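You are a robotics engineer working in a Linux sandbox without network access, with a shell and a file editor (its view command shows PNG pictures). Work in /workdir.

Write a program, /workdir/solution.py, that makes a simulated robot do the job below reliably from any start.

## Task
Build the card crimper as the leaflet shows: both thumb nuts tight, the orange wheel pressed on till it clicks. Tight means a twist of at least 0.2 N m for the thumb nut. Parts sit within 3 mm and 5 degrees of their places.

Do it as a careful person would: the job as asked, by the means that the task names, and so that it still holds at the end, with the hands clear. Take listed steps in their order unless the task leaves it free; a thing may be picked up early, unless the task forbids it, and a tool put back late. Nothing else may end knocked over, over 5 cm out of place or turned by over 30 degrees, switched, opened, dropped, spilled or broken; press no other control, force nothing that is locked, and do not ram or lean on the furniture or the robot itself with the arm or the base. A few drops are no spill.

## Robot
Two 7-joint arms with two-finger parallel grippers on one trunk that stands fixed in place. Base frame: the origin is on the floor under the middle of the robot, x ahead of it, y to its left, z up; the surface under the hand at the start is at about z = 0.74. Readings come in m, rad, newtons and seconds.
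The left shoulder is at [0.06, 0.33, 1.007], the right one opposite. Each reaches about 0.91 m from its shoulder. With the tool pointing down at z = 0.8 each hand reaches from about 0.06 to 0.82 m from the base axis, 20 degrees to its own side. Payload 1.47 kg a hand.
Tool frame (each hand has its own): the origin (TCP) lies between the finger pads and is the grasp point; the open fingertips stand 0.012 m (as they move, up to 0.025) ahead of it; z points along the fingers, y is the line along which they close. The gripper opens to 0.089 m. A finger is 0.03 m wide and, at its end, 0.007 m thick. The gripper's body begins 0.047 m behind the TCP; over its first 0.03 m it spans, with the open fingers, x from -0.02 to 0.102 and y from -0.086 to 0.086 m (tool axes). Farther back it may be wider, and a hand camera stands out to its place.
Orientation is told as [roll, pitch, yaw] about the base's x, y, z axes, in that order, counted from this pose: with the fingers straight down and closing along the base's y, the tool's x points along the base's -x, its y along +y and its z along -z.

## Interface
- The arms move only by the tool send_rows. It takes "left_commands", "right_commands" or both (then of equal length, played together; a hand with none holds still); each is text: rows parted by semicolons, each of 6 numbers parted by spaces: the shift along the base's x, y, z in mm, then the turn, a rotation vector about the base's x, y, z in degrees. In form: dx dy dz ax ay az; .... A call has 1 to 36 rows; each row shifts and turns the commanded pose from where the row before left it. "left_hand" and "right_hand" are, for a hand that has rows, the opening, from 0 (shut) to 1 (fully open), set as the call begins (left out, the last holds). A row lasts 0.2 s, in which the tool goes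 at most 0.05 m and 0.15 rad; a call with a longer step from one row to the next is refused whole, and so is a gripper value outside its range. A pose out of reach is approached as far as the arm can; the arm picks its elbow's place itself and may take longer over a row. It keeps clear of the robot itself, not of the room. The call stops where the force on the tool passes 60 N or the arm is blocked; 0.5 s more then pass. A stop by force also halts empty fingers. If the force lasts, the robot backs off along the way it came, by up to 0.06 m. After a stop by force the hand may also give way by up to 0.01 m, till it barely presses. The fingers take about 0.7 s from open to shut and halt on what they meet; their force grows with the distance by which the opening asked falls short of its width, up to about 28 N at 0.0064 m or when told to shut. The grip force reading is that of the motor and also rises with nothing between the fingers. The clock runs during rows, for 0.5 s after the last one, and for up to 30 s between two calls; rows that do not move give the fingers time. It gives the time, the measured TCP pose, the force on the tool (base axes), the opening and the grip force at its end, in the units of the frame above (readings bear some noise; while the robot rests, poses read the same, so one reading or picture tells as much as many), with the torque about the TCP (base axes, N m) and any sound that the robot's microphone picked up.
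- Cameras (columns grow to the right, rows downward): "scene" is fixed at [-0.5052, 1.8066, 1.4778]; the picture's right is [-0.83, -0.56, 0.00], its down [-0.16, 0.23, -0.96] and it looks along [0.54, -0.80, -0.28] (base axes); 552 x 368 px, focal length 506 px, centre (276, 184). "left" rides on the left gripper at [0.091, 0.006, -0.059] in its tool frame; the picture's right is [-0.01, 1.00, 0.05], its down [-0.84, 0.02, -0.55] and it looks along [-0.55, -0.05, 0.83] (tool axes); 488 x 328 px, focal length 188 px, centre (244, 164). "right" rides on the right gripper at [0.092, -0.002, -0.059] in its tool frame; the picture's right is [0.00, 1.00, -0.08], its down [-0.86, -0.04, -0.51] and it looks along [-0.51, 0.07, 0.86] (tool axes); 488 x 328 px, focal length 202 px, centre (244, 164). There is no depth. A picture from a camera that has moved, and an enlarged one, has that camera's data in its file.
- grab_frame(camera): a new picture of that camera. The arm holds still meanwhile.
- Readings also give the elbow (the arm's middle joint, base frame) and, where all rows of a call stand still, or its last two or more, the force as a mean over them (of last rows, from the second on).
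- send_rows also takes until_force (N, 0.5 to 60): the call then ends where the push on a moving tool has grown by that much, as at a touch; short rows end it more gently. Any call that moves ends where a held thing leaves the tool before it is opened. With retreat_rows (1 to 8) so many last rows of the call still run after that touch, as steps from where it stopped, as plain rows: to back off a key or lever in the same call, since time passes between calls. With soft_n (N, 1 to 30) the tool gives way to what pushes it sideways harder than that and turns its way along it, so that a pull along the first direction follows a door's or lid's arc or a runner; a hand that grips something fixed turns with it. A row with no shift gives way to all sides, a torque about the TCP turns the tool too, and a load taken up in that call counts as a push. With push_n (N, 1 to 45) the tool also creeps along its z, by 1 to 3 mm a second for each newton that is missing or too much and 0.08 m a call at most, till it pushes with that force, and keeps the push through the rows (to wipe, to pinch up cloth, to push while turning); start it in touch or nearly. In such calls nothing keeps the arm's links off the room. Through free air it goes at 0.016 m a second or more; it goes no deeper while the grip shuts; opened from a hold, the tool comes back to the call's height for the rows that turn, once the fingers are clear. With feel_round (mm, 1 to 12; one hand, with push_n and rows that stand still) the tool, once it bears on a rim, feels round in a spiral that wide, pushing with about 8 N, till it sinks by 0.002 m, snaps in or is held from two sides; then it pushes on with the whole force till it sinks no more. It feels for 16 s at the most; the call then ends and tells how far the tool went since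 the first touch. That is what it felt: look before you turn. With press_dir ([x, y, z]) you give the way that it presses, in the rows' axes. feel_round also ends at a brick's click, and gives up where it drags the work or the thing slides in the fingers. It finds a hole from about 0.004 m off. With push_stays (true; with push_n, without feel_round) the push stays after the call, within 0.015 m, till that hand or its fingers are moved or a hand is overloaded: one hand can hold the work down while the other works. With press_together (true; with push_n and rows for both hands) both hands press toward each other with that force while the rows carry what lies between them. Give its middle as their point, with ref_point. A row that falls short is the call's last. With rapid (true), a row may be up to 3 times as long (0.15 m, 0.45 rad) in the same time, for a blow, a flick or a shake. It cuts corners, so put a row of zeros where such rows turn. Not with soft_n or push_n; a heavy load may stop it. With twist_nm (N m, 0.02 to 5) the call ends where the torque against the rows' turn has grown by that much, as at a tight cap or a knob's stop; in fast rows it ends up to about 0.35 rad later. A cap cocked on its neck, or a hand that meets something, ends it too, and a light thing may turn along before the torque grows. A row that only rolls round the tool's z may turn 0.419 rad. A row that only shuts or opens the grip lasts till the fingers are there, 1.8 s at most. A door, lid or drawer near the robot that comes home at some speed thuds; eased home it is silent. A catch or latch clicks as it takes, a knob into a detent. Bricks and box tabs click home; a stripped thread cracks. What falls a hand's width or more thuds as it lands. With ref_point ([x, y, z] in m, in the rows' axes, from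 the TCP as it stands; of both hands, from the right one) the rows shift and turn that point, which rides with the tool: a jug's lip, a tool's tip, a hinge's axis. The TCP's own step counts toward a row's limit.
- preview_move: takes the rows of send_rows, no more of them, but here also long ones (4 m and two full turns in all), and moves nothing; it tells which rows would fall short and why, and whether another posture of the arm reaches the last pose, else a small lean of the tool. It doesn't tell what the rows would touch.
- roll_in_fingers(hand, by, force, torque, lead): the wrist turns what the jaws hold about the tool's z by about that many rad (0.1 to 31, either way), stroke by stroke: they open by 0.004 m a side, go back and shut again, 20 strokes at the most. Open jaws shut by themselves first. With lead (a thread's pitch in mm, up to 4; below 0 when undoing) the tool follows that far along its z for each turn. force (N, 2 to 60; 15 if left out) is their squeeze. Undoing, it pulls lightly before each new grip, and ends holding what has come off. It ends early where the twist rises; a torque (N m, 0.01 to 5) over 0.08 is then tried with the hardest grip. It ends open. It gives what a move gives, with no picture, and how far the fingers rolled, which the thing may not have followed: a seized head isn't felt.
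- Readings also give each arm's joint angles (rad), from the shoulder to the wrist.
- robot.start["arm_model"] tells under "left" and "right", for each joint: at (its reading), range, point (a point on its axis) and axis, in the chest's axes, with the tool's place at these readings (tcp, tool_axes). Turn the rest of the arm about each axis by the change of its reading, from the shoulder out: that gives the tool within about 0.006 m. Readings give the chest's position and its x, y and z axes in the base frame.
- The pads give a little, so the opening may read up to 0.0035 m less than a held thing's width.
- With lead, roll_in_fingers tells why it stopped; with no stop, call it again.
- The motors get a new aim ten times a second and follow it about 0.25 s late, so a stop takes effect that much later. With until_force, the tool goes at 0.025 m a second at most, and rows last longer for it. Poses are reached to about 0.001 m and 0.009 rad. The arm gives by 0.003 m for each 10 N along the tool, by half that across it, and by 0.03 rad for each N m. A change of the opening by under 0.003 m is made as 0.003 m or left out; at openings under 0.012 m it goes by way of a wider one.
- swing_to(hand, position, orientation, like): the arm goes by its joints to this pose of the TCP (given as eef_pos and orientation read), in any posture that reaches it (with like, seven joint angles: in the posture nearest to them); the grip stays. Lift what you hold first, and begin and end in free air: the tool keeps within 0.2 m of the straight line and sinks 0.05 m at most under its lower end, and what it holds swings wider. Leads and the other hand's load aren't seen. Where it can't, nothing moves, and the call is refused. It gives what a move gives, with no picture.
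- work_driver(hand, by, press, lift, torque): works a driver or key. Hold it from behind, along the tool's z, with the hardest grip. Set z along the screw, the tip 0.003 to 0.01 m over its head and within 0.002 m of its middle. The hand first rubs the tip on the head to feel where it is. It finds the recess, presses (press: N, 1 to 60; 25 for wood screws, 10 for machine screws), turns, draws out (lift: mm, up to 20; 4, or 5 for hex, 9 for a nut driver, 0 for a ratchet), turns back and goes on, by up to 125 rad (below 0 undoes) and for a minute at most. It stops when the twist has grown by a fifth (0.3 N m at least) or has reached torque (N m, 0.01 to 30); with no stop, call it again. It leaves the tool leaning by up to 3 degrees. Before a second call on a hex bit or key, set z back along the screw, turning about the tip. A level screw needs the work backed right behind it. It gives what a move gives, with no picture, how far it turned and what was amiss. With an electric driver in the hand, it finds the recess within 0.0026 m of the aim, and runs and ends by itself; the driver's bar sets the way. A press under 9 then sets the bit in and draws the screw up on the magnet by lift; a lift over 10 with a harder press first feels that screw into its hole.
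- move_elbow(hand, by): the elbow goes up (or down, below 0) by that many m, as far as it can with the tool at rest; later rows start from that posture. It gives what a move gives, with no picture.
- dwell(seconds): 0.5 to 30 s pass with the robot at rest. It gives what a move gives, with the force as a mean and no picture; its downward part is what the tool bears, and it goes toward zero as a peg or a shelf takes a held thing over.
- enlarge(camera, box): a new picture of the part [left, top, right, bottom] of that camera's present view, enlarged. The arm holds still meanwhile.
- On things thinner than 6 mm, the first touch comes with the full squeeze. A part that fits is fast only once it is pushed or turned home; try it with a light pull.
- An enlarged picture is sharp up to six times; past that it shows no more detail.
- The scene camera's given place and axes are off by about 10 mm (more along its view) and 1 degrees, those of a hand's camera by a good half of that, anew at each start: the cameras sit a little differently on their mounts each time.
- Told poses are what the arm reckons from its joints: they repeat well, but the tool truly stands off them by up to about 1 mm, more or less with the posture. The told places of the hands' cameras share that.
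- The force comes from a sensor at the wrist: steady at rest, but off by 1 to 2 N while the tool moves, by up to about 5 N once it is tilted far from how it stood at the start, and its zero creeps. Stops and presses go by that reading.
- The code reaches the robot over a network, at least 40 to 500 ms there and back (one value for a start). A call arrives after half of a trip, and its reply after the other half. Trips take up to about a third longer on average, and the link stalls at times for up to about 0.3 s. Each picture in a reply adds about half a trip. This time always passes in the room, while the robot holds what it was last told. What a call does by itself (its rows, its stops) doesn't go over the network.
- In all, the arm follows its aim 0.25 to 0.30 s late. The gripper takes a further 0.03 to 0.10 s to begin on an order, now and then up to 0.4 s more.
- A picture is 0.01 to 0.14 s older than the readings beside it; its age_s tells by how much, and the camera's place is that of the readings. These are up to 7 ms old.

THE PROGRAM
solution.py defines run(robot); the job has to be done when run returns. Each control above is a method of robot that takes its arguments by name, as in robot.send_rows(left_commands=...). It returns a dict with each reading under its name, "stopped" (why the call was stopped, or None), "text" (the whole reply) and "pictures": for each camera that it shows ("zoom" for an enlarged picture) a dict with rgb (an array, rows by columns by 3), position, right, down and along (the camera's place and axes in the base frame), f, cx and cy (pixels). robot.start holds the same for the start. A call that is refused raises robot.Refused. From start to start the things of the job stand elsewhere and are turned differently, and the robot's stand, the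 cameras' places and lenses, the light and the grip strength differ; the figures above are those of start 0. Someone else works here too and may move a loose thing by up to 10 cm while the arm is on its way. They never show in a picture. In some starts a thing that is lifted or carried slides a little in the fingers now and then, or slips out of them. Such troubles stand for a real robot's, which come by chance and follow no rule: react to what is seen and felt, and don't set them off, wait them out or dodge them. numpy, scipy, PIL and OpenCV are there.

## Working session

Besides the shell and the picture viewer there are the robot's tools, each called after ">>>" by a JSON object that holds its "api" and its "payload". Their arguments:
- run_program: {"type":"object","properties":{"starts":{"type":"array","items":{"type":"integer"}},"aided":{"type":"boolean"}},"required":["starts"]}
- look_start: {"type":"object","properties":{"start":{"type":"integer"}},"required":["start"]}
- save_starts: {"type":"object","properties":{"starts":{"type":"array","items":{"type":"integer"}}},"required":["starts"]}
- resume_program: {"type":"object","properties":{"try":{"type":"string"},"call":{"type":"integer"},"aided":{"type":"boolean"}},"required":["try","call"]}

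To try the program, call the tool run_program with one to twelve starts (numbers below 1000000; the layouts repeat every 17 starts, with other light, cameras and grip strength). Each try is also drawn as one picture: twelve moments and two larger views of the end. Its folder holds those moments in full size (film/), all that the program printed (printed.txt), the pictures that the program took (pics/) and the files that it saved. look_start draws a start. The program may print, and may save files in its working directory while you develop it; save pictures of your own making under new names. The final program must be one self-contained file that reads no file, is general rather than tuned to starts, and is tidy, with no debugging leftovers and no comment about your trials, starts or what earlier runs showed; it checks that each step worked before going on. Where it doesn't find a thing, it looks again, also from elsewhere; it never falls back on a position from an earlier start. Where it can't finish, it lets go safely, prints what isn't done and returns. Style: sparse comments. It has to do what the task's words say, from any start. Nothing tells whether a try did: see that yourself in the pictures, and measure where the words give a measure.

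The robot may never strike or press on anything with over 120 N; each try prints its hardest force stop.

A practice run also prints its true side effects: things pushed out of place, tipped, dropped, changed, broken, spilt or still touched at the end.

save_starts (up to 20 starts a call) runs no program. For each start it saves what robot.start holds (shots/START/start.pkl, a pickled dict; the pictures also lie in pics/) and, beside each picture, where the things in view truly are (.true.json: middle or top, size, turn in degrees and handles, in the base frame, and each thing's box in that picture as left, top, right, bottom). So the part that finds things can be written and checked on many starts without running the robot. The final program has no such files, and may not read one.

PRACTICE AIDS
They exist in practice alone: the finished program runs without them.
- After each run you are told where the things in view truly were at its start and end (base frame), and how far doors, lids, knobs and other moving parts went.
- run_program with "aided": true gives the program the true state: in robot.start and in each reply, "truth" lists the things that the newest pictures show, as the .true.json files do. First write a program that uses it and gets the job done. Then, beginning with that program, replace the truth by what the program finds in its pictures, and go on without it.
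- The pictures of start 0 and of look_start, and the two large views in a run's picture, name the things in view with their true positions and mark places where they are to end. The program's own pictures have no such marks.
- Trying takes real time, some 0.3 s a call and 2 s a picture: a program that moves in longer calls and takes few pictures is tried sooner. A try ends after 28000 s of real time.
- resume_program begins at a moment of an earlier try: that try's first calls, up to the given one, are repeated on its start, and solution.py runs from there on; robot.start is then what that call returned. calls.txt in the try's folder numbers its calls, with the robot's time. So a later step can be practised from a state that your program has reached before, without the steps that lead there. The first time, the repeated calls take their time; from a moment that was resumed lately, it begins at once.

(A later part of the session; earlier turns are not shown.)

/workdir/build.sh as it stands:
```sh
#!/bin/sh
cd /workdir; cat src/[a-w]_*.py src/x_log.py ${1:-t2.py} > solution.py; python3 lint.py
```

>>> {"api": "run_program", "payload": {"starts": [204,206,207,209,216,217,218,219,220]}}

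```text
start 204: the program ran to its end; ended at 172 s after 99 calls; force stops 0; side effects: none; picture: runs/026_start204/film.png
truly, at the start (base frame, m): crimper base middle [0.645, 0.112, 0.802], turned 105.0 degrees; slotted cheek middle [0.677, 0.424, 0.794], turned -118.0 degrees; bearing block middle [0.727, -0.254, 0.762], turned 95.0 degrees; feed table middle [0.673, 0.226, 0.763], turned -165.0 degrees; slotted cheek middle [0.692, 0.341, 0.794], turned 52.0 degrees; bearing block middle [0.595, -0.071, 0.762], turned 3.0 degrees; feed table middle [0.599, 0.379, 0.771], turned 100.0 degrees; long drive roller middle [0.755, -0.161, 0.771], turned 10.0 degrees; red roller middle [0.687, -0.165, 0.771], turned -170.0 degrees; top bar middle [0.536, 0.337, 0.766], turned 128.0 degrees; thumb nut middle [0.566, -0.112, 0.759], turned 96.0 degrees; thumb nut middle [0.579, -0.265, 0.759], turned 4.0 degrees; hand wheel middle [0.603, -0.199, 0.763], turned 60.0 degrees; peg board middle [0.612, 0.354, 0.751], turned -84.0 degrees
truly, at the end (base frame, m): crimper base middle [0.451, 0.119, 0.802], turned 115.0 degrees; slotted cheek middle [0.677, 0.424, 0.794], turned -118.0 degrees; bearing block middle [0.727, -0.254, 0.762], turned 95.0 degrees; feed table middle [0.581, 0.22, 0.763], turned 168.0 degrees; slotted cheek middle [0.692, 0.341, 0.794], turned 52.0 degrees; bearing block middle [0.595, -0.071, 0.762], turned 3.0 degrees; feed table middle [0.599, 0.379, 0.771], turned 100.0 degrees; long drive roller middle [0.755, -0.161, 0.771], turned 10.0 degrees; red roller middle [0.687, -0.165, 0.771], turned -170.0 degrees; top bar middle [0.536, 0.337, 0.766], turned 128.0 degrees; thumb nut middle [0.566, -0.112, 0.759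], turned 96.0 degrees; thumb nut middle [0.579, -0.265, 0.759], turned 4.0 degrees; hand wheel middle [0.603, -0.199, 0.763], turned 60.0 degrees; peg board middle [0.612, 0.354, 0.751], turned -84.0 degrees; roller board middle [0.667, -0.168, 0.756], turned -80.0 degrees; green tea towel middle [0.666, -0.406, 0.76], its own corners [[0.559, -0.46, 0.751], [0.626, -0.369, 0.741], [0.738, -0.374, 0.741], [0.737, -0.532, 0.741]], 31% lying open
FAILED at 0 AttributeError("'bool' object has no attribute 'middle'")

start 206: the program ran to its end; ended at 171 s after 99 calls; force stops 0; side effects: none; picture: runs/026_start206/film.png
truly, at the start (base frame, m): crimper base middle [0.563, -0.048, 0.805], turned -48.0 degrees; slotted cheek middle [0.694, 0.263, 0.796], turned 148.0 degrees; bearing block middle [0.518, -0.318, 0.764], turned 71.0 degrees; feed table middle [0.63, 0.135, 0.773], turned 137.0 degrees; slotted cheek middle [0.68, 0.177, 0.796], turned 77.0 degrees; bearing block middle [0.57, -0.22, 0.764], turned 114.0 degrees; feed table middle [0.578, 0.235, 0.773], turned 83.0 degrees; long drive roller middle [0.68, -0.306, 0.773], turned 14.0 degrees; red roller middle [0.61, -0.315, 0.773], turned -166.0 degrees; top bar middle [0.511, 0.225, 0.768], turned 80.0 degrees; thumb nut middle [0.656, -0.187, 0.76], turned -91.0 degrees; thumb nut middle [0.496, -0.269, 0.76], turned -57.0 degrees; hand wheel middle [0.558, -0.421, 0.765], turned -71.0 degrees; peg board middle [0.609, 0.205, 0.753], turned -103.0 degrees; roller board middle [0.59, -0.32, 0.758], turned -76.0 degrees
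truly, at the end (base frame, m): crimper base middle [0.381, -0.051, 0.805], turned -50.0 degrees; slotted cheek middle [0.694, 0.263, 0.796], turned 148.0 degrees; bearing block middle [0.518, -0.318, 0.764], turned 71.0 degrees; feed table middle [0.63, 0.135, 0.773], turned 137.0 degrees; slotted cheek middle [0.68, 0.177, 0.796], turned 77.0 degrees; bearing block middle [0.57, -0.22, 0.764], turned 114.0 degrees; feed table middle [0.578, 0.235, 0.773], turned 83.0 degrees; long drive roller middle [0.68, -0.306, 0.773], turned 14.0 degrees; red roller middle [0.61, -0.315, 0.773], turned -166.0 degrees; top bar middle [0.511, 0.225, 0.768], turned 80.0 degrees; thumb nut middle [0.656, -0.187, 0.76], turned -91.0 degrees; thumb nut middle [0.496, -0.269, 0.76], turned -57.0 degrees; hand wheel middle [0.558, -0.421, 0.765], turned -71.0 degrees; roller board middle [0.59, -0.32, 0.758], turned -76.0 degrees; green tea towel middle [0.554, -0.567, 0.762], its own corners [[0.44, -0.607, 0.753], [0.518, -0.525, 0.742], [0.629, -0.545, 0.742], [0.608, -0.702, 0.743]], 31% lying open; peg board middle [0.609, 0.205, 0.753], turned -103.0 degrees
FAILED at 0 AttributeError("'bool' object has no attribute 'middle'")

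start 207: the program ran to its end; ended at 165 s after 99 calls; force stops 0; side effects: none; picture: runs/026_start207/film.png
truly, at the start (base frame, m): crimper base middle [0.599, -0.08, 0.798], turned -21.0 degrees; slotted cheek middle [0.682, 0.23, 0.79], turned 115.0 degrees; bearing block middle [0.511, -0.303, 0.759], turned -159.0 degrees; feed table middle [0.689, 0.071, 0.764], turned 99.0 degrees; slotted cheek middle [0.673, 0.169, 0.79], turned 144.0 degrees; bearing block middle [0.736, -0.437, 0.75], turned 102.0 degrees; feed table middle [0.587, 0.209, 0.767], turned -88.0 degrees; long drive roller middle [0.724, -0.298, 0.767], turned 26.0 degrees; red roller middle [0.661, -0.32, 0.767], turned -154.0 degrees; top bar middle [0.509, 0.222, 0.763], turned 75.0 degrees; thumb nut middle [0.593, -0.343, 0.756], turned 86.0 degrees; thumb nut middle [0.634, -0.223, 0.756], turned -91.0 degrees; hand wheel middle [0.634, -0.422, 0.76], turned -119.0 degrees; peg board middle [0.599, 0.187, 0.748], turned -103.0 degrees; roller board middle [0.644, -0.328, 0.754], turned -64.0 degrees
truly, at the end (base frame, m): crimper base middle [0.404, -0.082, 0.798], turned -21.0 degrees; slotted cheek middle [0.682, 0.23, 0.79], turned 115.0 degrees; bearing block middle [0.511, -0.303, 0.759], turned -159.0 degrees; feed table middle [0.689, 0.071, 0.764], turned 99.0 degrees; slotted cheek middle [0.673, 0.169, 0.79], turned 144.0 degrees; bearing block middle [0.736, -0.437, 0.75], turned 102.0 degrees; feed table middle [0.587, 0.209, 0.767], turned -88.0 degrees; long drive roller middle [0.724, -0.298, 0.767], turned 26.0 degrees; red roller middle [0.661, -0.32, 0.767], turned -154.0 degrees; top bar middle [0.509, 0.222, 0.763],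 turned 75.0 degrees; thumb nut middle [0.593, -0.343, 0.756], turned 86.0 degrees; thumb nut middle [0.634, -0.223, 0.756], turned -91.0 degrees; hand wheel middle [0.634, -0.422, 0.76], turned -119.0 degrees; roller board middle [0.644, -0.328, 0.754], turned -64.0 degrees; peg board middle [0.599, 0.187, 0.748], turned -103.0 degrees; green tea towel middle [0.634, -0.599, 0.758], its own corners [[0.523, -0.646, 0.749], [0.596, -0.559, 0.739], [0.707, -0.572, 0.739], [0.697, -0.729, 0.739]], 31% lying open
FAILED at 0 AttributeError("'bool' object has no attribute 'middle'")

start 209: the program ran to its end; ended at 169 s after 99 calls; force stops 0; side effects: none; picture: runs/026_start209/film.png
truly, at the start (base frame, m): crimper base middle [0.615, -0.014, 0.793], turned 100.0 degrees; slotted cheek middle [0.765, 0.295, 0.785], turned -21.0 degrees; bearing block middle [0.634, -0.188, 0.753], turned -8.0 degrees; feed table middle [0.81, 0.154, 0.762], turned -121.0 degrees; slotted cheek middle [0.763, 0.224, 0.785], turned 86.0 degrees; bearing block middle [0.686, -0.187, 0.753], turned 116.0 degrees; feed table middle [0.677, 0.301, 0.762], turned 87.0 degrees; long drive roller middle [0.762, -0.292, 0.762], turned -1.0 degrees; red roller middle [0.694, -0.282, 0.762], turned 179.0 degrees; top bar middle [0.605, 0.257, 0.758], turned -65.0 degrees; thumb nut middle [0.667, -0.373, 0.75], turned 162.0 degrees; thumb nut middle [0.613, -0.147, 0.74], turned 56.0 degrees; hand wheel middle [0.593, -0.364, 0.754], turned 179.0 degrees; roller board middle [0.674, -0.281, 0.748], turned -91.0 degrees; peg board middle [0.702, 0.248, 0.743], turned -91.0 degrees
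truly, at the end (base frame, m): crimper base middle [0.422, -0.003, 0.793], turned 112.0 degrees; slotted cheek middle [0.765, 0.295, 0.785], turned -21.0 degrees; bearing block middle [0.634, -0.188, 0.753], turned -8.0 degrees; feed table middle [0.81, 0.154, 0.762], turned -121.0 degrees; slotted cheek middle [0.763, 0.224, 0.785], turned 86.0 degrees; bearing block middle [0.686, -0.187, 0.753], turned 116.0 degrees; feed table middle [0.677, 0.301, 0.762], turned 87.0 degrees; long drive roller middle [0.762, -0.292, 0.762], turned -1.0 degrees; red roller middle [0.694, -0.282, 0.762], turned 179.0 degrees; top bar middle [0.605, 0.257, 0.758], turned -65.0 degrees; thumb nut middle [0.667, -0.373, 0.75], turned 162.0 degrees; thumb nut middle [0.613, -0.147, 0.74], turned 56.0 degrees; hand wheel middle [0.593, -0.364, 0.754], turned 179.0 degrees; roller board middle [0.674, -0.281, 0.748], turned -91.0 degrees; green tea towel middle [0.605, -0.518, 0.752], its own corners [[0.489, -0.551, 0.743], [0.573, -0.474, 0.732], [0.682, -0.5, 0.732], [0.651, -0.656, 0.733]], 31% lying open
FAILED at 0 AttributeError("'bool' object has no attribute 'middle'")

start 216: the program ran to its end; ended at 155 s after 99 calls; force stops 0; side effects: none; picture: runs/026_start216/film.png
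truly, at the start (base frame, m): crimper base middle [0.528, 0.053, 0.789], turned -123.0 degrees; slotted cheek middle [0.681, 0.378, 0.781], turned 156.0 degrees; bearing block middle [0.811, -0.161, 0.743], turned -173.0 degrees; feed table middle [0.682, 0.231, 0.76], turned 53.0 degrees; slotted cheek middle [0.684, 0.303, 0.781], turned -53.0 degrees; bearing block middle [0.501, -0.22, 0.751], turned -151.0 degrees; feed table middle [0.594, 0.367, 0.76], turned -103.0 degrees; long drive roller middle [0.694, -0.194, 0.759], turned 8.0 degrees; red roller middle [0.63, -0.194, 0.759], turned -172.0 degrees; top bar middle [0.5, 0.328, 0.756], turned -110.0 degrees; thumb nut middle [0.624, -0.095, 0.748], turned 6.0 degrees; thumb nut middle [0.502, -0.086, 0.739], turned 93.0 degrees; hand wheel middle [0.546, -0.334, 0.747], turned -67.0 degrees; peg board middle [0.606, 0.31, 0.741], turned -91.0 degrees
truly, at the end (base frame, m): crimper base middle [0.385, 0.054, 0.789], turned -119.0 degrees; slotted cheek middle [0.681, 0.378, 0.781], turned 156.0 degrees; bearing block middle [0.811, -0.161, 0.743], turned -173.0 degrees; feed table middle [0.682, 0.231, 0.76], turned 53.0 degrees; slotted cheek middle [0.684, 0.303, 0.781], turned -53.0 degrees; bearing block middle [0.501, -0.22, 0.751], turned -151.0 degrees; feed table middle [0.594, 0.367, 0.76], turned -103.0 degrees; long drive roller middle [0.694, -0.194, 0.759], turned 8.0 degrees; red roller middle [0.63, -0.194, 0.759], turned -172.0 degrees; top bar middle [0.5, 0.328, 0.756], turned -110.0 degrees; thumb nut middle [0.624, -0.095, 0.748], turned 6.0 degrees; thumb nut middle [0.502, -0.086, 0.739], turned 93.0 degrees; hand wheel middle [0.546, -0.334, 0.747], turned -67.0 degrees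; peg board middle [0.606, 0.31, 0.741], turned -91.0 degrees; roller board middle [0.611, -0.197, 0.746], turned -82.0 degrees; green tea towel middle [0.602, -0.452, 0.751], its own corners [[0.492, -0.502, 0.742], [0.563, -0.413, 0.732], [0.675, -0.423, 0.732], [0.668, -0.581, 0.732]], 31% lying open
FAILED at 0 AttributeError("'bool' object has no attribute 'middle'")

start 217: the program ran to its end; ended at 171 s after 99 calls; force stops 0; side effects: none; picture: runs/026_start217/film.png
truly, at the start (base frame, m): crimper base middle [0.603, -0.043, 0.808], turned -84.0 degrees; slotted cheek middle [0.734, 0.33, 0.8], turned -90.0 degrees; bearing block middle [0.758, -0.149, 0.768], turned 154.0 degrees; feed table middle [0.743, 0.17, 0.777], turned -147.0 degrees; slotted cheek middle [0.724, 0.234, 0.8], turned 172.0 degrees; bearing block middle [0.553, -0.368, 0.758], turned 29.0 degrees; feed table middle [0.643, 0.35, 0.777], turned 89.0 degrees; long drive roller middle [0.775, -0.255, 0.776], turned 11.0 degrees; red roller middle [0.705, -0.261, 0.776], turned -169.0 degrees; top bar middle [0.578, 0.264, 0.772], turned 95.0 degrees; thumb nut middle [0.564, -0.225, 0.764], turned 145.0 degrees; thumb nut middle [0.632, -0.249, 0.764], turned -133.0 degrees; hand wheel middle [0.699, -0.373, 0.768], turned 38.0 degrees; peg board middle [0.66, 0.265, 0.757], turned -89.0 degrees; roller board middle [0.685, -0.265, 0.762], turned -79.0 degrees
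truly, at the end (base frame, m): crimper base middle [0.412, -0.029, 0.808], turned -66.0 degrees; slotted cheek middle [0.734, 0.33, 0.8], turned -90.0 degrees; bearing block middle [0.758, -0.149, 0.768], turned 154.0 degrees; feed table middle [0.743, 0.17, 0.777], turned -147.0 degrees; slotted cheek middle [0.724, 0.234, 0.8], turned 172.0 degrees; bearing block middle [0.553, -0.368, 0.758], turned 29.0 degrees; feed table middle [0.643, 0.35, 0.777], turned 89.0 degrees; long drive roller middle [0.775, -0.255, 0.776], turned 11.0 degrees; red roller middle [0.705, -0.261, 0.776], turned -169.0 degrees; top bar middle [0.578, 0.264, 0.772], turned 95.0 degrees; thumb nut middle [0.564, -0.225, 0.764], turned 145.0 degrees; thumb nut middle [0.632, -0.249, 0.764], turned -133.0 degrees; hand wheel middle [0.699, -0.373, 0.768], turned 38.0 degrees; green tea towel middle [0.651, -0.527, 0.766], its own corners [[0.54, -0.574, 0.757], [0.614, -0.487, 0.746], [0.725, -0.5, 0.746], [0.714, -0.658, 0.747]], 31% lying open; roller board middle [0.685, -0.265, 0.762], turned -79.0 degrees; peg board middle [0.66, 0.265, 0.757], turned -89.0 degrees
FAILED at 0 AttributeError("'bool' object has no attribute 'middle'")

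start 218: the program ran to its end; ended at 165 s after 99 calls; force stops 0; side effects: none; picture: runs/026_start218/film.png
truly, at the start (base frame, m): crimper base middle [0.592, -0.013, 0.8], turned -137.0 degrees; slotted cheek middle [0.715, 0.331, 0.793], turned 63.0 degrees; bearing block middle [0.541, -0.183, 0.765], turned -21.0 degrees; feed table middle [0.749, 0.097, 0.764], turned -64.0 degrees; slotted cheek middle [0.699, 0.244, 0.793], turned -146.0 degrees; bearing block middle [0.638, -0.147, 0.755], turned -171.0 degrees; feed table middle [0.643, 0.305, 0.772], turned -106.0 degrees; long drive roller middle [0.721, -0.281, 0.772], turned -3.0 degrees; red roller middle [0.662, -0.27, 0.772], turned 177.0 degrees; top bar middle [0.563, 0.303, 0.768], turned -108.0 degrees; thumb nut middle [0.72, -0.146, 0.753], turned -84.0 degrees; thumb nut middle [0.56, -0.299, 0.762], turned 46.0 degrees; hand wheel middle [0.585, -0.352, 0.765], turned -133.0 degrees; roller board middle [0.644, -0.269, 0.76], turned -93.0 degrees; peg board middle [0.637, 0.279, 0.755], turned -108.0 degrees
truly, at the end (base frame, m): crimper base middle [0.393, -0.01, 0.8], turned -133.0 degrees; slotted cheek middle [0.715, 0.331, 0.793], turned 63.0 degrees; bearing block middle [0.541, -0.183, 0.765], turned -21.0 degrees; feed table middle [0.749, 0.097, 0.764], turned -64.0 degrees; slotted cheek middle [0.699, 0.244, 0.793], turned -146.0 degrees; bearing block middle [0.638, -0.147, 0.755], turned -171.0 degrees; feed table middle [0.643, 0.305, 0.772], turned -106.0 degrees; long drive roller middle [0.721, -0.281, 0.772], turned -3.0 degrees; red roller middle [0.662, -0.27, 0.772], turned 177.0 degrees; top bar middle [0.563, 0.303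, 0.768], turned -108.0 degrees; thumb nut middle [0.72, -0.146, 0.753], turned -84.0 degrees; thumb nut middle [0.56, -0.299, 0.762], turned 46.0 degrees; hand wheel middle [0.585, -0.352, 0.765], turned -133.0 degrees; green tea towel middle [0.617, -0.513, 0.765], its own corners [[0.504, -0.554, 0.756], [0.581, -0.471, 0.746], [0.692, -0.489, 0.746], [0.673, -0.646, 0.747]], 31% lying open; roller board middle [0.644, -0.269, 0.76], turned -93.0 degrees; peg board middle [0.637, 0.279, 0.755], turned -108.0 degrees
FAILED at 0 AttributeError("'bool' object has no attribute 'middle'")

start 219: the program ran to its end; ended at 201 s after 99 calls; force stops 0; side effects: none; picture: runs/026_start219/film.png
truly, at the start (base frame, m): crimper base middle [0.62, -0.026, 0.798], turned 176.0 degrees; slotted cheek middle [0.739, 0.316, 0.79], turned -137.0 degrees; bearing block middle [0.581, -0.195, 0.758], turned 132.0 degrees; feed table middle [0.674, 0.099, 0.762], turned 155.0 degrees; slotted cheek middle [0.731, 0.209, 0.79], turned 82.0 degrees; bearing block middle [0.752, -0.186, 0.758], turned -57.0 degrees; feed table middle [0.672, 0.298, 0.767], turned -96.0 degrees; long drive roller middle [0.751, -0.301, 0.767], turned -1.0 degrees; red roller middle [0.682, -0.292, 0.767], turned 179.0 degrees; top bar middle [0.591, 0.257, 0.762], turned 84.0 degrees; thumb nut middle [0.541, -0.185, 0.754], turned 38.0 degrees; thumb nut middle [0.695, -0.19, 0.754], turned 96.0 degrees; hand wheel middle [0.565, -0.364, 0.759], turned 75.0 degrees; peg board middle [0.67, 0.241, 0.747], turned -94.0 degrees; roller board middle [0.662, -0.291, 0.752], turned -91.0 degrees
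truly, at the end (base frame, m): crimper base middle [0.431, -0.008, 0.798], turned -160.0 degrees; slotted cheek middle [0.739, 0.316, 0.79], turned -137.0 degrees; bearing block middle [0.581, -0.195, 0.758], turned 132.0 degrees; feed table middle [0.674, 0.099, 0.762], turned 155.0 degrees; slotted cheek middle [0.731, 0.209, 0.79], turned 82.0 degrees; bearing block middle [0.752, -0.186, 0.758], turned -57.0 degrees; feed table middle [0.672, 0.298, 0.767], turned -96.0 degrees; long drive roller middle [0.751, -0.301, 0.767], turned -1.0 degrees; red roller middle [0.682, -0.292, 0.767], turned 179.0 degrees; top bar middle [0.591, 0.257, 0.762], turned 84.0 degrees; thumb nut middle [0.541, -0.185, 0.754], turned 38.0 degrees; thumb nut middle [0.695, -0.19, 0.754], turned 96.0 degrees; hand wheel middle [0.565, -0.364, 0.759], turned 75.0 degrees; roller board middle [0.662, -0.291, 0.752], turned -91.0 degrees; green tea towel middle [0.618, -0.554, 0.756], its own corners [[0.504, -0.595, 0.747], [0.582, -0.513, 0.737], [0.692, -0.531, 0.737], [0.674, -0.688, 0.737]], 31% lying open
FAILED at 0 AttributeError("'bool' object has no attribute 'middle'")

start 220: the program ran to its end; ended at 176 s after 99 calls; force stops 0; side effects: none; picture: runs/026_start220/film.png
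truly, at the start (base frame, m): crimper base middle [0.543, 0.042, 0.807], turned 14.0 degrees; slotted cheek middle [0.669, 0.361, 0.799], turned 63.0 degrees; bearing block middle [0.559, -0.131, 0.77], turned 170.0 degrees; feed table middle [0.651, 0.235, 0.778], turned -79.0 degrees; slotted cheek middle [0.689, 0.287, 0.799], turned -177.0 degrees; bearing block middle [0.555, -0.184, 0.77], turned 134.0 degrees; feed table middle [0.73, 0.203, 0.775], turned -66.0 degrees; long drive roller middle [0.689, -0.229, 0.778], turned 4.0 degrees; red roller middle [0.626, -0.225, 0.778], turned -176.0 degrees; top bar middle [0.538, 0.266, 0.774], turned -75.0 degrees; thumb nut middle [0.685, -0.13, 0.766], turned 3.0 degrees; thumb nut middle [0.74, -0.128, 0.758], turned -161.0 degrees; hand wheel middle [0.561, -0.344, 0.762], turned 78.0 degrees; roller board middle [0.607, -0.226, 0.765], turned -86.0 degrees; peg board middle [0.618, 0.287, 0.76], turned -75.0 degrees
truly, at the end (base frame, m): crimper base middle [0.394, 0.015, 0.807], turned -14.0 degrees; slotted cheek middle [0.669, 0.361, 0.799], turned 63.0 degrees; bearing block middle [0.559, -0.131, 0.77], turned 170.0 degrees; feed table middle [0.651, 0.235, 0.778], turned -79.0 degrees; slotted cheek middle [0.689, 0.287, 0.799], turned -177.0 degrees; bearing block middle [0.555, -0.184, 0.77], turned 134.0 degrees; feed table middle [0.73, 0.203, 0.775], turned -66.0 degrees; long drive roller middle [0.689, -0.229, 0.778], turned 4.0 degrees; red roller middle [0.626, -0.225, 0.778], turned -176.0 degrees; top bar middle [0.538, 0.266, 0.774], turned -75.0 degrees; thumb nut middle [0.685, -0.13, 0.766], turned 3.0 degrees; thumb nut middle [0.74, -0.128, 0.758], turned -161.0 degrees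; hand wheel middle [0.561, -0.344, 0.762], turned 78.0 degrees; roller board middle [0.607, -0.226, 0.765], turned -86.0 degrees; peg board middle [0.618, 0.287, 0.76], turned -75.0 degrees; green tea towel middle [0.585, -0.479, 0.77], its own corners [[0.472, -0.519, 0.761], [0.55, -0.436, 0.75], [0.66, -0.456, 0.75], [0.64, -0.613, 0.751]], 31% lying open
FAILED at 0 AttributeError("'bool' object has no attribute 'middle'")
```

```bash
cd /workdir && cat t5.py && cat mk.py && wc -l src/*.py
```

```text
def snap(b):
    return dict(base=b.base.copy(),origin=b.origin,table=b.table,scale=b.scale,mounts={a.side:a.mount for a in b.arms},hues={a.side:a.hues for a in b.arms},offsets={a.side:a.offset for a in b.arms},
                built=list(b.built),clutter=[t.pose for t in b.clutter],cloths=[t.shape.corners for t in b.cloths],loose=[(t.kind,t.pose.copy(),t.score) for t in b.loose],busy=b.busy and b.busy.side,aims={a.side:a.aim for a in b.arms})
RESUME=None
UPTO=12
LEAFLET=False
RECHECK=False
VERBOSE=False
#OPTS
def restore(robot):
    import base64,zlib
    start,S=pickle.loads(zlib.decompress(base64.b64decode(RESUME))); now=robot.start; robot.start=start
    b=Builder(robot); b.left.readings.update(now)
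    b.base,b.origin,b.table,b.scale,b.built=S['base'],S['origin'],S['table'],S['scale'],S['built']; b.shapes=kit_shapes(b.scale)
    b.loose=[Thing(k,b.shapes[k],p,s) for k,p,s in S['loose']]
    b.clutter=[Thing('leaflet',LEAFLET,p) for p in S.get('clutter',[])]; b.cloths=[Thing('towel',Shape([p],step=6.),np.eye(4)) for p in S.get('cloths',[])]
    for a in b.arms:
        a.mount,a.hues,a.offset,a.aim=S['mounts'][a.side],S['hues'][a.side],S['offsets'][a.side],S['aims'][a.side]
        if a.side==S['busy']: b.busy=a
    return b
def run(robot):
    robot=Logged(robot)
    try:
        if RESUME: b=restore(robot)
        else:
            b=Builder(robot); b.prepare()
            if LEAFLET:
                p=robot.start['pictures']['scene']; q=apply(inv(camera_pose(p)),b.origin+(370,0,110)); u,v=q[:2]/q[2]*p['f']+[p['cx'],p['cy']]
                robot.tag='leaflet'; robot.enlarge(camera='scene',box=[int(u-54),int(v-36),int(u+54),int(v+36)])
        robot.verbose=VERBOSE
        while len(b.built)<UPTO:
            robot.state=robot.states[robot.n]=snap(b); t0=time.process_time(); robot.limit=robot.n+260
            b.next_step(); print('  cpu',time.process_time()-t0)
        robot.states[robot.n]=snap(b); print('END call',robot.n)
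        if UPTO==12 and RECHECK:
            for k,place in b.built[9:11]:
                arm=b.busy; g=Grasp(PINCHES['nut'][0], b.scale, 1, 0, 0, 5)
                tool=min((b.base@place@t@g.tool for t in SYMMETRIES['nut']),key=arm.strain)
                b.travel(arm, tool @ shift(z=-30), gap=g.width + 14); arm.send(glide(arm.aim, tool, 4, eased=True), rest=2, until_force=11)
                print('RECHECK',arm.roll(3,THREAD,0.22)); arm.move(arm.aim @ shift(z=-40), 12, rest=2); b.sight_base(arm)
        if UPTO==12: b.stand_back(); builtins.print('DONE',robot.n,robot.last['t'])
    except Exception as e: print(traceback.format_exc()[-700:]); builtins.print('FAILED at',len(b.built),repr(e)[:100])
    finally: robot.save()
#!/usr/bin/env python3
# usage: mk.py [RUN CALL] [NAME=VALUE ...]   builds the dev solution.py
import sys,pickle,base64,zlib,os,numpy as np
a=[x for x in sys.argv[1:] if '=' not in x]; o=[x for x in sys.argv[1:] if '=' in x]
if a:
    D=pickle.load(open(f'/workdir/runs/{a[0]}/log.pkl','rb')); st=dict(D['start'])
    st['pictures']={k:dict(v,rgb=np.zeros_like(v['rgb'])) for k,v in st['pictures'].items()}
    o.append('RESUME=%r'%base64.b64encode(zlib.compress(pickle.dumps((st,D['states'][int(a[1])])))))
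o=[open(x[4:]).read() if x.startswith('EXP=') else x for x in o]
open('/tmp/tail.py','w').write(open('/workdir/t5.py').read().replace('#OPTS','\n'.join(o)))
os.system('/workdir/build.sh /tmp/tail.py | grep -v -e decompress -e b64decode')
  208 src/a_geom.py
  109 src/b_parts.py
  197 src/c_view.py
  245 src/d_find.py
  202 src/e_arm.py
   60 src/f_grasp.py
  283 src/g_bench.py
  381 src/h_build.py
   23 src/x_log.py
 1708 total
```

```bash
cd /workdir && cat src/h_build.py
```

```text
# ---------------------------------------------------------------- fetching and fitting

class Plan:
    """Where a hand takes a part and where it lets go of it, with the openings of the fingers there."""

    def __init__(self, arm, thing, grasp, pick, put):
        self.arm, self.thing, self.grasp = arm, thing, grasp
        (self.start, self.gap), (self.end, self.release) = pick, put


class Builder(Bench):
    def first_free(self, arm, thing, hold, width, poses, margin=0.8):
        """The handiest of a part's poses at which there is room for this hold on it, and the opening there."""
        obstacles = self.obstacles(thing) + (self.cloths if margin > 1 else [])
        for pose in sorted(poses, key=lambda pose: arm.strain(pose @ hold)):
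            gap = self.opening(arm, pose @ hold, width, obstacles, (thing.shape, pose), margin)
            if gap:
                return pose, gap
        return None

    def plan(self, thing, goals, arms, steepest, rolls=(0,)):
        """The best way to take a part to one of these poses in one grasp, or None."""
        starts = [thing.pose @ twin for twin in SYMMETRIES[thing.kind]]
        nearer, choices = self.nearer_arm(thing.middle), []
        for grasp in grasps_at(PINCHES[thing.kind], self.scale, rolls):
            picks, puts = leans(starts, grasp.tool), leans(goals, grasp.hold)
            if picks.min() < 46 and puts.min() < steepest:
                cost = grasp.cost + picks.min() + 0.9 * puts.min() + 15 * self.misses.count((thing.kind, grasp.name))
                ends = [list(itertools.compress(starts, picks < 46)), list(itertools.compress(goals, puts < steepest))]
                choices += [(cost + 30 * (margin < 1) + 20 * (arm is not nearer), arm, grasp, margin, ends)
                            for arm in arms for margin in (2.5, 0.8)]
        for cost, arm, grasp, margin, (picks, puts) in sorted(choices, key=lambda choice: choice[0]):
            pick = self.first_free(arm, thing, grasp.tool, grasp.width, picks, margin)
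            put = pick and self.first_free(arm, thing, grasp.hold, grasp.width, puts)
            if put:
                print('  plan', thing.kind, arm.side, grasp.name, 'cost', cost, 'lean', lean(pick[0] @ grasp.tool), lean(put[0] @ grasp.hold), 'gaps', pick[1] - grasp.width, put[1] - grasp.width)
                return Plan(arm, thing, grasp, pick, put)
        return None

    def lying(self, thing, rests, near):
        """Poses of a part just over free spots of the table."""
        room = Shape([lathe([(thing.shape.radius + 15, z) for z in (1, 8)])], step=5.0)
        spots = [shift(x, self.origin[1] + y, self.table) for x in (400, 460, 600) for y in (0, -220, 220, -310, 310)]
        spots = [spot for spot in spots if clearance([(room, spot)], self.obstacles(thing) + self.cloths) > 5]
        spots.sort(key=lambda spot: norm(spot[:3, 3] - near))
        rests = [rest @ shift(*-thing.shape.middle) for rest in rests]
        rests = [shift(z=6 - apply(rest, thing.shape.corners)[:, 2].min()) @ rest for rest in rests]
        return [spot @ turn(yaw * Z) @ rest for spot in spots[:4] for yaw in range(0, 360, 30) for rest in rests]

    def plan_detour(self, thing):
        """A way to set a part down so that it is easier to take: nearer, and more upright."""
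        near = self.base[:3, 3] - 250 * Y if thing.kind == 'wheel' else thing.middle
        for rests in TIPPED:
            plan = self.plan(thing, self.lying(thing, rests, near), self.arms, 66, (0, -10, 10, -22, 22))
            if plan:
                return plan
        raise Failed(f'no way to take hold of the {thing.kind}')

    def pick(self, plan):
        arm, thing, grasp = plan.arm, plan.thing, plan.grasp
        self.robot.tag = 'pick'
        self.travel(arm, plan.start @ grasp.tool @ shift(z=-45), gap=plan.gap)
        seen = refine([arm.look(corners([thing]), 3)], thing, self.obstacles(thing), (4, 4, 0, 0, 0, 5), (3, 2, 1))
        print('  pick', seen.score, between(thing.pose, seen.pose))
        if seen.score < 0.4:
            raise Lost(f'the {thing.kind} is not where it was')
        tool = seen.pose @ inv(thing.pose) @ plan.start @ grasp.tool
        thing.pose = seen.pose
        arm.move(tool @ shift(z=-30))
        arm.send(glide(arm.aim, tool, 4, eased=True), rest=1, until_force=11)
        if norm(between(arm.pose, tool)) < 3 and not arm.grip(grasp.width - 12) and abs(arm.gap - grasp.width) < 3.5:
            self.loose.remove(thing)
            arm.load, arm.width, thing.pose = thing, grasp.width, inv(grasp.hold)
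            if self.lift(arm, 20):
                return
            self.let_go(arm, plan.gap)
            raise Failed(f'the {thing.kind} is stuck')
        print('  miss', between(arm.pose, tool), arm.gap, grasp.width)
        arm.grip(plan.gap)
        arm.move(arm.aim @ shift(z=-35))
        raise Failed(f'the {thing.kind} was not gripped')

    def let_go(self, arm, gap):
        arm.relax()
        thing, arm.load = arm.load, None
        thing.pose = arm.pose @ thing.pose
        self.loose.append(thing)
        arm.grip(gap)
        arm.move(arm.aim @ shift(z=-40), 12, rest=2)

    def lift(self, arm, height):
        """Lifts the part, unless the crimper hangs on it. Tells whether it came."""
        start = arm.aim
        stuck = arm.send(glide(start, shift(z=height) @ start, 5), until_force=14) or arm.read('contact_force')[2] < -11
        if stuck:
            arm.move(start, 5)
        return not stuck

    def lower(self, arm, goal, slow=()):
        """Lowers the hand till it touches, slowly near the given heights over the goal. Tells what was left."""
        heights = [arm.pose[2, 3] - goal[2, 3]]
        while heights[-1] > -4:
            heights.append(heights[-1] - np.clip(min(abs(heights[-1] - h) for h in (0, *slow)) / 4, 1.2, 4))
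        stopped = arm.send([shift(z=h) @ goal for h in heights[1:]], until_force=11)
        print('  lowered', arm.pose[2, 3] - goal[2, 3], bool(stopped))
        return arm.pose[2, 3] - goal[2, 3]

    def work_in(self, arm, goal, depth, slack):
        """Lowers the part, feeling round wherever it bears on a rim. Tells what was left."""
        stops = []
        while len(stops) < 3 or stops[-3] - stops[-1] > 1:
            if stops:
                arm.feel_round()
            stops.append(self.lower(arm, goal, (depth, abs(depth - 14 * self.scale), min(depth, 16 * self.scale))))
            if stops[-1] < slack:
                break
        return stops[-1]

    def lower_to_table(self, arm, gap):
        self.lower(arm, shift(z=self.table - corners(arm.bodies(arm.aim))[:, 2].min()) @ arm.aim)
        self.let_go(arm, gap)

    def set_down(self, arm, end, gap):
        self.travel(arm, shift(z=18) @ end @ inv(arm.load.pose), rest=3)
        self.sight_load(arm)
        self.lower_to_table(arm, gap)

    def put_aside(self, arm):
        as_held = turn(rotvec(DOWN @ arm.load.pose))
        poses = self.lying(arm.load, TIPPED[0] if as_held[2, 2] > 0.7 else [as_held], arm.aim[:3, 3])
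        put = self.first_free(arm, arm.load, inv(arm.load.pose), arm.width + 2, [shift(z=8) @ pose for pose in poses])
        if put is None:
            raise Failed(f'no room to put down the {arm.load.kind}')
        self.set_down(arm, *put)

    def sight_load(self, arm):
        """Measures how the part sits in the fingers."""
        self.robot.tag = 'held'
        load = arm.load
        view = arm.look(corners([(load.shape, arm.pose @ shift(z=z) @ load.pose) for z in (-3, 8)]), 3)
        pad = shift(z=tip(arm.width) - 8)

        def scene(x):
            return [(view, load.shape, inv(arm.mount) @ nudged(pad, x) @ inv(pad) @ load.pose, view.fingers())]

        fits = [fit_edges(scene, (4, 0.7, 5, 1.5, 8, 1.5), (14, 10, 7, 5, 3, 2, 2), np.r_[-sunk * arm.pose[2, :3], 0, pitch, 0])
                for sunk in (0, 4, 8, 13, -4) for pitch in (0, 9, -9)]
        x = max(fits, key=lambda x: mean_support(scene(x)) - 0.004 * norm(x))
        print('  held', mean_support(scene(x)), x)
        if mean_support(scene(x)) < 0.4:
            return False
        pose = nudged(pad, x) @ inv(pad) @ load.pose
        axis = AXES.get(load.kind, 0 * Z)
        load.pose = pose @ turn(-axis * (rotvec(inv(load.pose) @ pose) @ axis))
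        return True

    def sight_base(self, arm, hidden_by=()):
        """Corrects the base's pose from one picture; if it is not there, looks for it. Tells whether it was there."""
        self.robot.tag = 'hover'
        view = arm.look(corners(self.crimper()))
        screens = [(shape, inv(view.pose) @ pose, 1.0) for shape, pose in hidden_by]
        fits = [self.track_base(view, (*wide, 10, 7, 7, 5, 3, 2), screens=screens) for wide in ((), (24, 18, 14, 14))]
        base, quality = max(fits, key=lambda fit: fit[1])
        print('  base', quality, between(self.base, base)[[0, 1, 5]])
        if quality > 0.42:
            self.base = base
        else:
            self.find_base(self.other(arm) if arm.load else arm)
        return quality > 0.42

    def line_up(self, arm, place, height):
        """Holds the part this far short of its place, going by the pictures. Tells the tool's pose for the place."""
        for _ in range(5):
            self.travel(arm, self.base @ place @ shift(z=height) @ inv(arm.load.pose), rest=3)
            if not self.sight_load(arm):
                break
            if self.sight_base(arm, arm.bodies(arm.pose)[-1:]):
                if norm(between(arm.aim, self.base @ place @ shift(z=height) @ inv(arm.load.pose))) < 4:
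                    return self.base @ place @ inv(arm.load.pose)
        raise Failed(f'the {arm.load.kind} could not be lined up')

    def insert(self, plan, place, depth):
        arm = plan.arm
        for _ in range(3):
            goal = self.line_up(arm, place, depth + 14)
            arm.move(shift(z=depth + 5) @ goal, 5, rest=1)
            slack = 4.5 if plan.thing.kind == 'nut' else 1.5
            left = self.work_in(arm, goal, depth, slack)
            if left < slack + 1 or not self.lift(arm, depth + 14 - left):
                return self.let_go(arm, plan.release)
        raise Failed(f'the {plan.thing.kind} does not go in')

    def locate(self, arm, thing, place, depth):
        """Finds a part at or over its place in a picture. Tells by how much it is off: sideways, along, and in tilt."""
        for yaw in (None, 40, 130):
            goal = self.base @ place
            if yaw:
                self.travel(arm, arm.vantage(goal[:3, 3], yaw * arm.sign, 200, self.table + 175), gap=OPEN)
            if not self.sight_base(arm, [(thing.shape, goal)]):
                continue
            goal = self.base @ place
            poses = [goal @ shift(z=z) @ turn(spin * Z) for z in np.arange(0, min(depth, 30) + 4, 4)
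                     for spin in ((0, 8, 16, 24) if thing.kind in ('nut', 'wheel') else (0,))]
            self.robot.tag = 'check'
            view = arm.look(corners((thing.shape, pose) for pose in poses), 3)
            fits = [refine([view], Thing(thing.kind, thing.shape, pose), self.crimper(), (1.5, 1.5, 2, 3, 3, 3), (3, 2, 1)) for pose in poses]
            seen = max(fits, key=lambda fit: fit.score - 0.003 * norm(fit.pose[:3, 3] - goal[:3, 3]))
            off = inv(goal) @ seen.pose
            x, y, z = apply(off, thing.shape.middle) - thing.shape.middle
            axis = AXES.get(thing.kind, Z)
            print('  located', seen.score, np.array([x, y, z]), angle(off[:3, :3] @ axis, axis))
            if seen.score > 0.42:
                thing.pose, thing.score = seen.pose, seen.score
                return np.hypot(x, y), z, angle(off[:3, :3] @ axis, axis)
        raise Lost(f'the {thing.kind} is not at its place')

    def seated(self, arm, thing, place, depth):
        sideways, along, tilt = self.locate(arm, thing, place, depth)
        return sideways < 2.5 and along < 2.5 and tilt < 4.5

    def bring(self, thing, place, depth):
        """One go at taking a part to its place. Tells whether it is there."""
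        self.inspect(thing)
        sideways = thing.kind == 'wheel'
        goals = [self.base @ place @ twin for twin in SYMMETRIES[thing.kind]]
        plan = self.plan(thing, goals, [self.right], 66) if sideways else self.plan(thing, goals, self.arms, 30)
        direct, plan = plan is not None, plan or self.plan_detour(thing)
        self.misses.append((thing.kind, plan.grasp.name))
        self.pick(plan)
        if not direct:
            self.set_down(plan.arm, plan.end, plan.release)
            self.misses.pop()
            return False
        thing.pose = thing.pose @ inv(plan.end) @ self.base @ place
        try:
            (self.press_on if sideways else self.insert)(plan, place, depth)
        except Lost as trouble:
            print('LOST', trouble, thing.middle)
            if norm((thing.middle - self.base[:3, 3])[:2]) > 110:
                raise
            plan.arm.move(plan.arm.aim @ shift(z=-40), rest=2)
            self.loose.append(thing)
        return self.seated(plan.arm, thing, place, depth)

    def fit_part(self, kind, place, depth):
        last, self.misses, self.phantoms = None, [], []
        for attempt in range(10):
            if last is not None or not self.stock(kind):
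                self.search(kind, last)
            if not self.stock(kind):
                raise Failed(f'the {kind} was not found')
            things = sorted(self.stock(kind), key=lambda thing: angle(thing.pose[:3, 2], Z) + thing.middle[0] / 10)
            thing, last = things[attempt // 3 % len(things)], None
            print('STEP', kind, attempt, 'call', self.robot.n)
            try:
                if self.bring(thing, place, depth):
                    self.loose.remove(thing)
                    return thing
            except Failed as trouble:
                print('TROUBLE', repr(trouble))
                if isinstance(trouble, Lost):
                    last, self.loose = thing.middle, [other for other in self.loose if other is not thing]
                self.free_hands()
        raise Failed(f'the {kind} could not be fitted')

    def free_hands(self):
        for arm in self.arms:
            with suppress(Failed):
                if arm.load:
                    self.put_aside(arm)
            with suppress(Failed):
                if arm.load:
                    self.lower_to_table(arm, arm.width + 10)

    def tighten(self, nut, place):
        """Screws a nut that sits on its rod down onto the top bar."""
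        arm, tight = self.busy, False
        grasp = Grasp(PINCHES['nut'][0], self.scale, 1, 0, 0, 5)
        for _ in range(8):
            _, height, _ = self.locate(arm, nut, place, 8)
            if tight and height < 1.6:
                return
            poses = [self.base @ place @ shift(z=max(height, 0)) @ twin for twin in SYMMETRIES['nut']]
            tool = min((pose @ grasp.tool for pose in poses), key=arm.strain)
            self.travel(arm, tool @ shift(z=-30), gap=grasp.width + 14)
            arm.send(glide(arm.aim, tool, 4, eased=True), rest=2, until_force=11)
            if tight:
                arm.roll(-6, -THREAD, 2 * TWIST)
            tight = arm.roll(31, THREAD, TWIST)
            arm.move(arm.aim @ shift(z=-40), 12, rest=2)
        raise Failed('a nut did not get tight')

    def turn_crimper(self, yaw):
        """Turns the crimper round on the spot, with the open fingers as a spanner on its top bar."""
        for _ in range(7):
            rest = wrap(yaw - heading(self.base[:3, 0]))
            print('  turn', rest)
            if abs(rest) < 7:
                return
            bar = next(thing for thing in self.crimper() if thing.kind == 'top bar')
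            play = np.degrees(np.arccos(2 * bar.shape.high[1] / np.hypot(OPEN, 30)) - np.arctan(30 / OPEN))
            stroke = rest / np.ceil(abs(rest) / 70)
            stages = [(0, play - 12), (0, play - 6)] + [(a, play) for a in np.linspace(0, stroke, int(abs(stroke) / 3) + 2)]
            for arm, twin in itertools.product((self.busy, self.other(self.busy)), HALF_TURN):
                way = [self.base @ turn(a * Z) @ inv(self.base) @ bar.pose @ turn(np.sign(rest) * b * Z) @ twin
                       @ shift(z=tip(OPEN) + 1.5) @ DOWN for a, b in stages + [(stroke, play - 7)]]
                if arm.can_follow([self.raised(arm, way[0])] + way):
                    break
            self.travel(arm, way[0] @ shift(z=-35), gap=OPEN)
            if not arm.send(glide(arm.aim, way[0], 4, eased=True), rest=1, until_force=11):
                arm.send(way[1:-1], rest=1)
                self.base = self.base @ turn(between(way[2], arm.pose)[5] * Z)
                arm.send(glide(arm.aim, way[-1], 4))
            arm.move(arm.aim @ shift(z=-50), rest=2)
            self.sight_base(arm)
        raise Failed('the crimper could not be turned')

    def back_up(self, arm):
        """Sets a hand's fingertips against the far cheek, at the height of the drive roller."""
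        touch = self.base @ shift(-63 * self.scale, 0, 38 * self.scale) @ turn(-20 * Y) @ DOWN @ shift(15.5, 0, -tip(34))
        self.travel(arm, shift(*-22 * self.base[:3, 0]) @ touch, gap=34)
        arm.send(glide(arm.aim, shift(*-1.5 * self.base[:3, 0]) @ touch, 3, eased=True), rest=1, until_force=11)

    def press_home(self, arm, goal):
        """Presses along the rollers, harder and harder, and lets up again. Tells whether it clicked."""
        outward = self.base[:3, 0]
        for beyond in range(6, 40, 3):
            if arm.heard_click() or arm.read('contact_force') @ outward > 50:
                break
            arm.send(glide(arm.aim, shift(*-beyond * outward) @ goal, 1.5))
        arm.send(glide(arm.aim, shift(*-2 * outward) @ goal, 4))
        return arm.heard_click()

    def press_on(self, plan, place, depth):
        """Slides the wheel onto the stub and presses it, while the other hand backs the crimper."""
        arm, other = plan.arm, self.other(plan.arm)
        self.line_up(arm, place, depth + 14)
        self.together = True
        try:
            self.back_up(other)
            for _ in range(3):
                goal = self.line_up(arm, place, depth + 8)
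                outward, arm.heard = self.base[:3, 0], ''
                arm.move(shift(*(depth + 4) * outward) @ goal, 5, rest=1)
                arm.send(glide(arm.aim, shift(*-3 * outward) @ goal, 1.4), rest=1, until_force=11)
                print('  push', between(goal, arm.pose)[:3] @ self.base[:3, :3], arm.read('contact_force'), arm.heard)
                if arm.heard_click() or between(goal, arm.pose)[:3] @ outward < depth - 9:
                    self.clicked = self.press_home(arm, goal)
                    print('  pressed', self.clicked)
                    if self.clicked:
                        return self.let_go(arm, plan.release)
                arm.move(shift(*(depth + 8) * outward) @ goal, 4)
            raise Failed('the wheel does not go on')
        finally:
            other.move(shift(*-25 * self.base[:3, 0]) @ other.aim, 10)
            self.park(other)
            self.together, self.busy = False, arm

    def prepare(self):
        for action in (self.measure_up, self.draw_base_near, self.measure_finely, self.survey):
            persist(action)

    def next_step(self):
        kind, place, depth = STEPS[len(self.built)]
        place, depth = shift(*place[:3, 3] * (self.scale - 1)) @ place, depth * self.scale
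        if kind == 'nut':
            persist(self.tighten, self.fit_part(kind, shift(z=6) @ place, depth - 6), place)
        elif kind == 'wheel':
            persist(self.turn_crimper, -80)
            self.fit_part(kind, place, depth)
        else:
            self.fit_part(kind, place, depth)
        self.built.append((kind, place))

    def stand_back(self):
        self.free_hands()
        if self.busy:
            with suppress(Failed):
                persist(self.park, self.busy)
```

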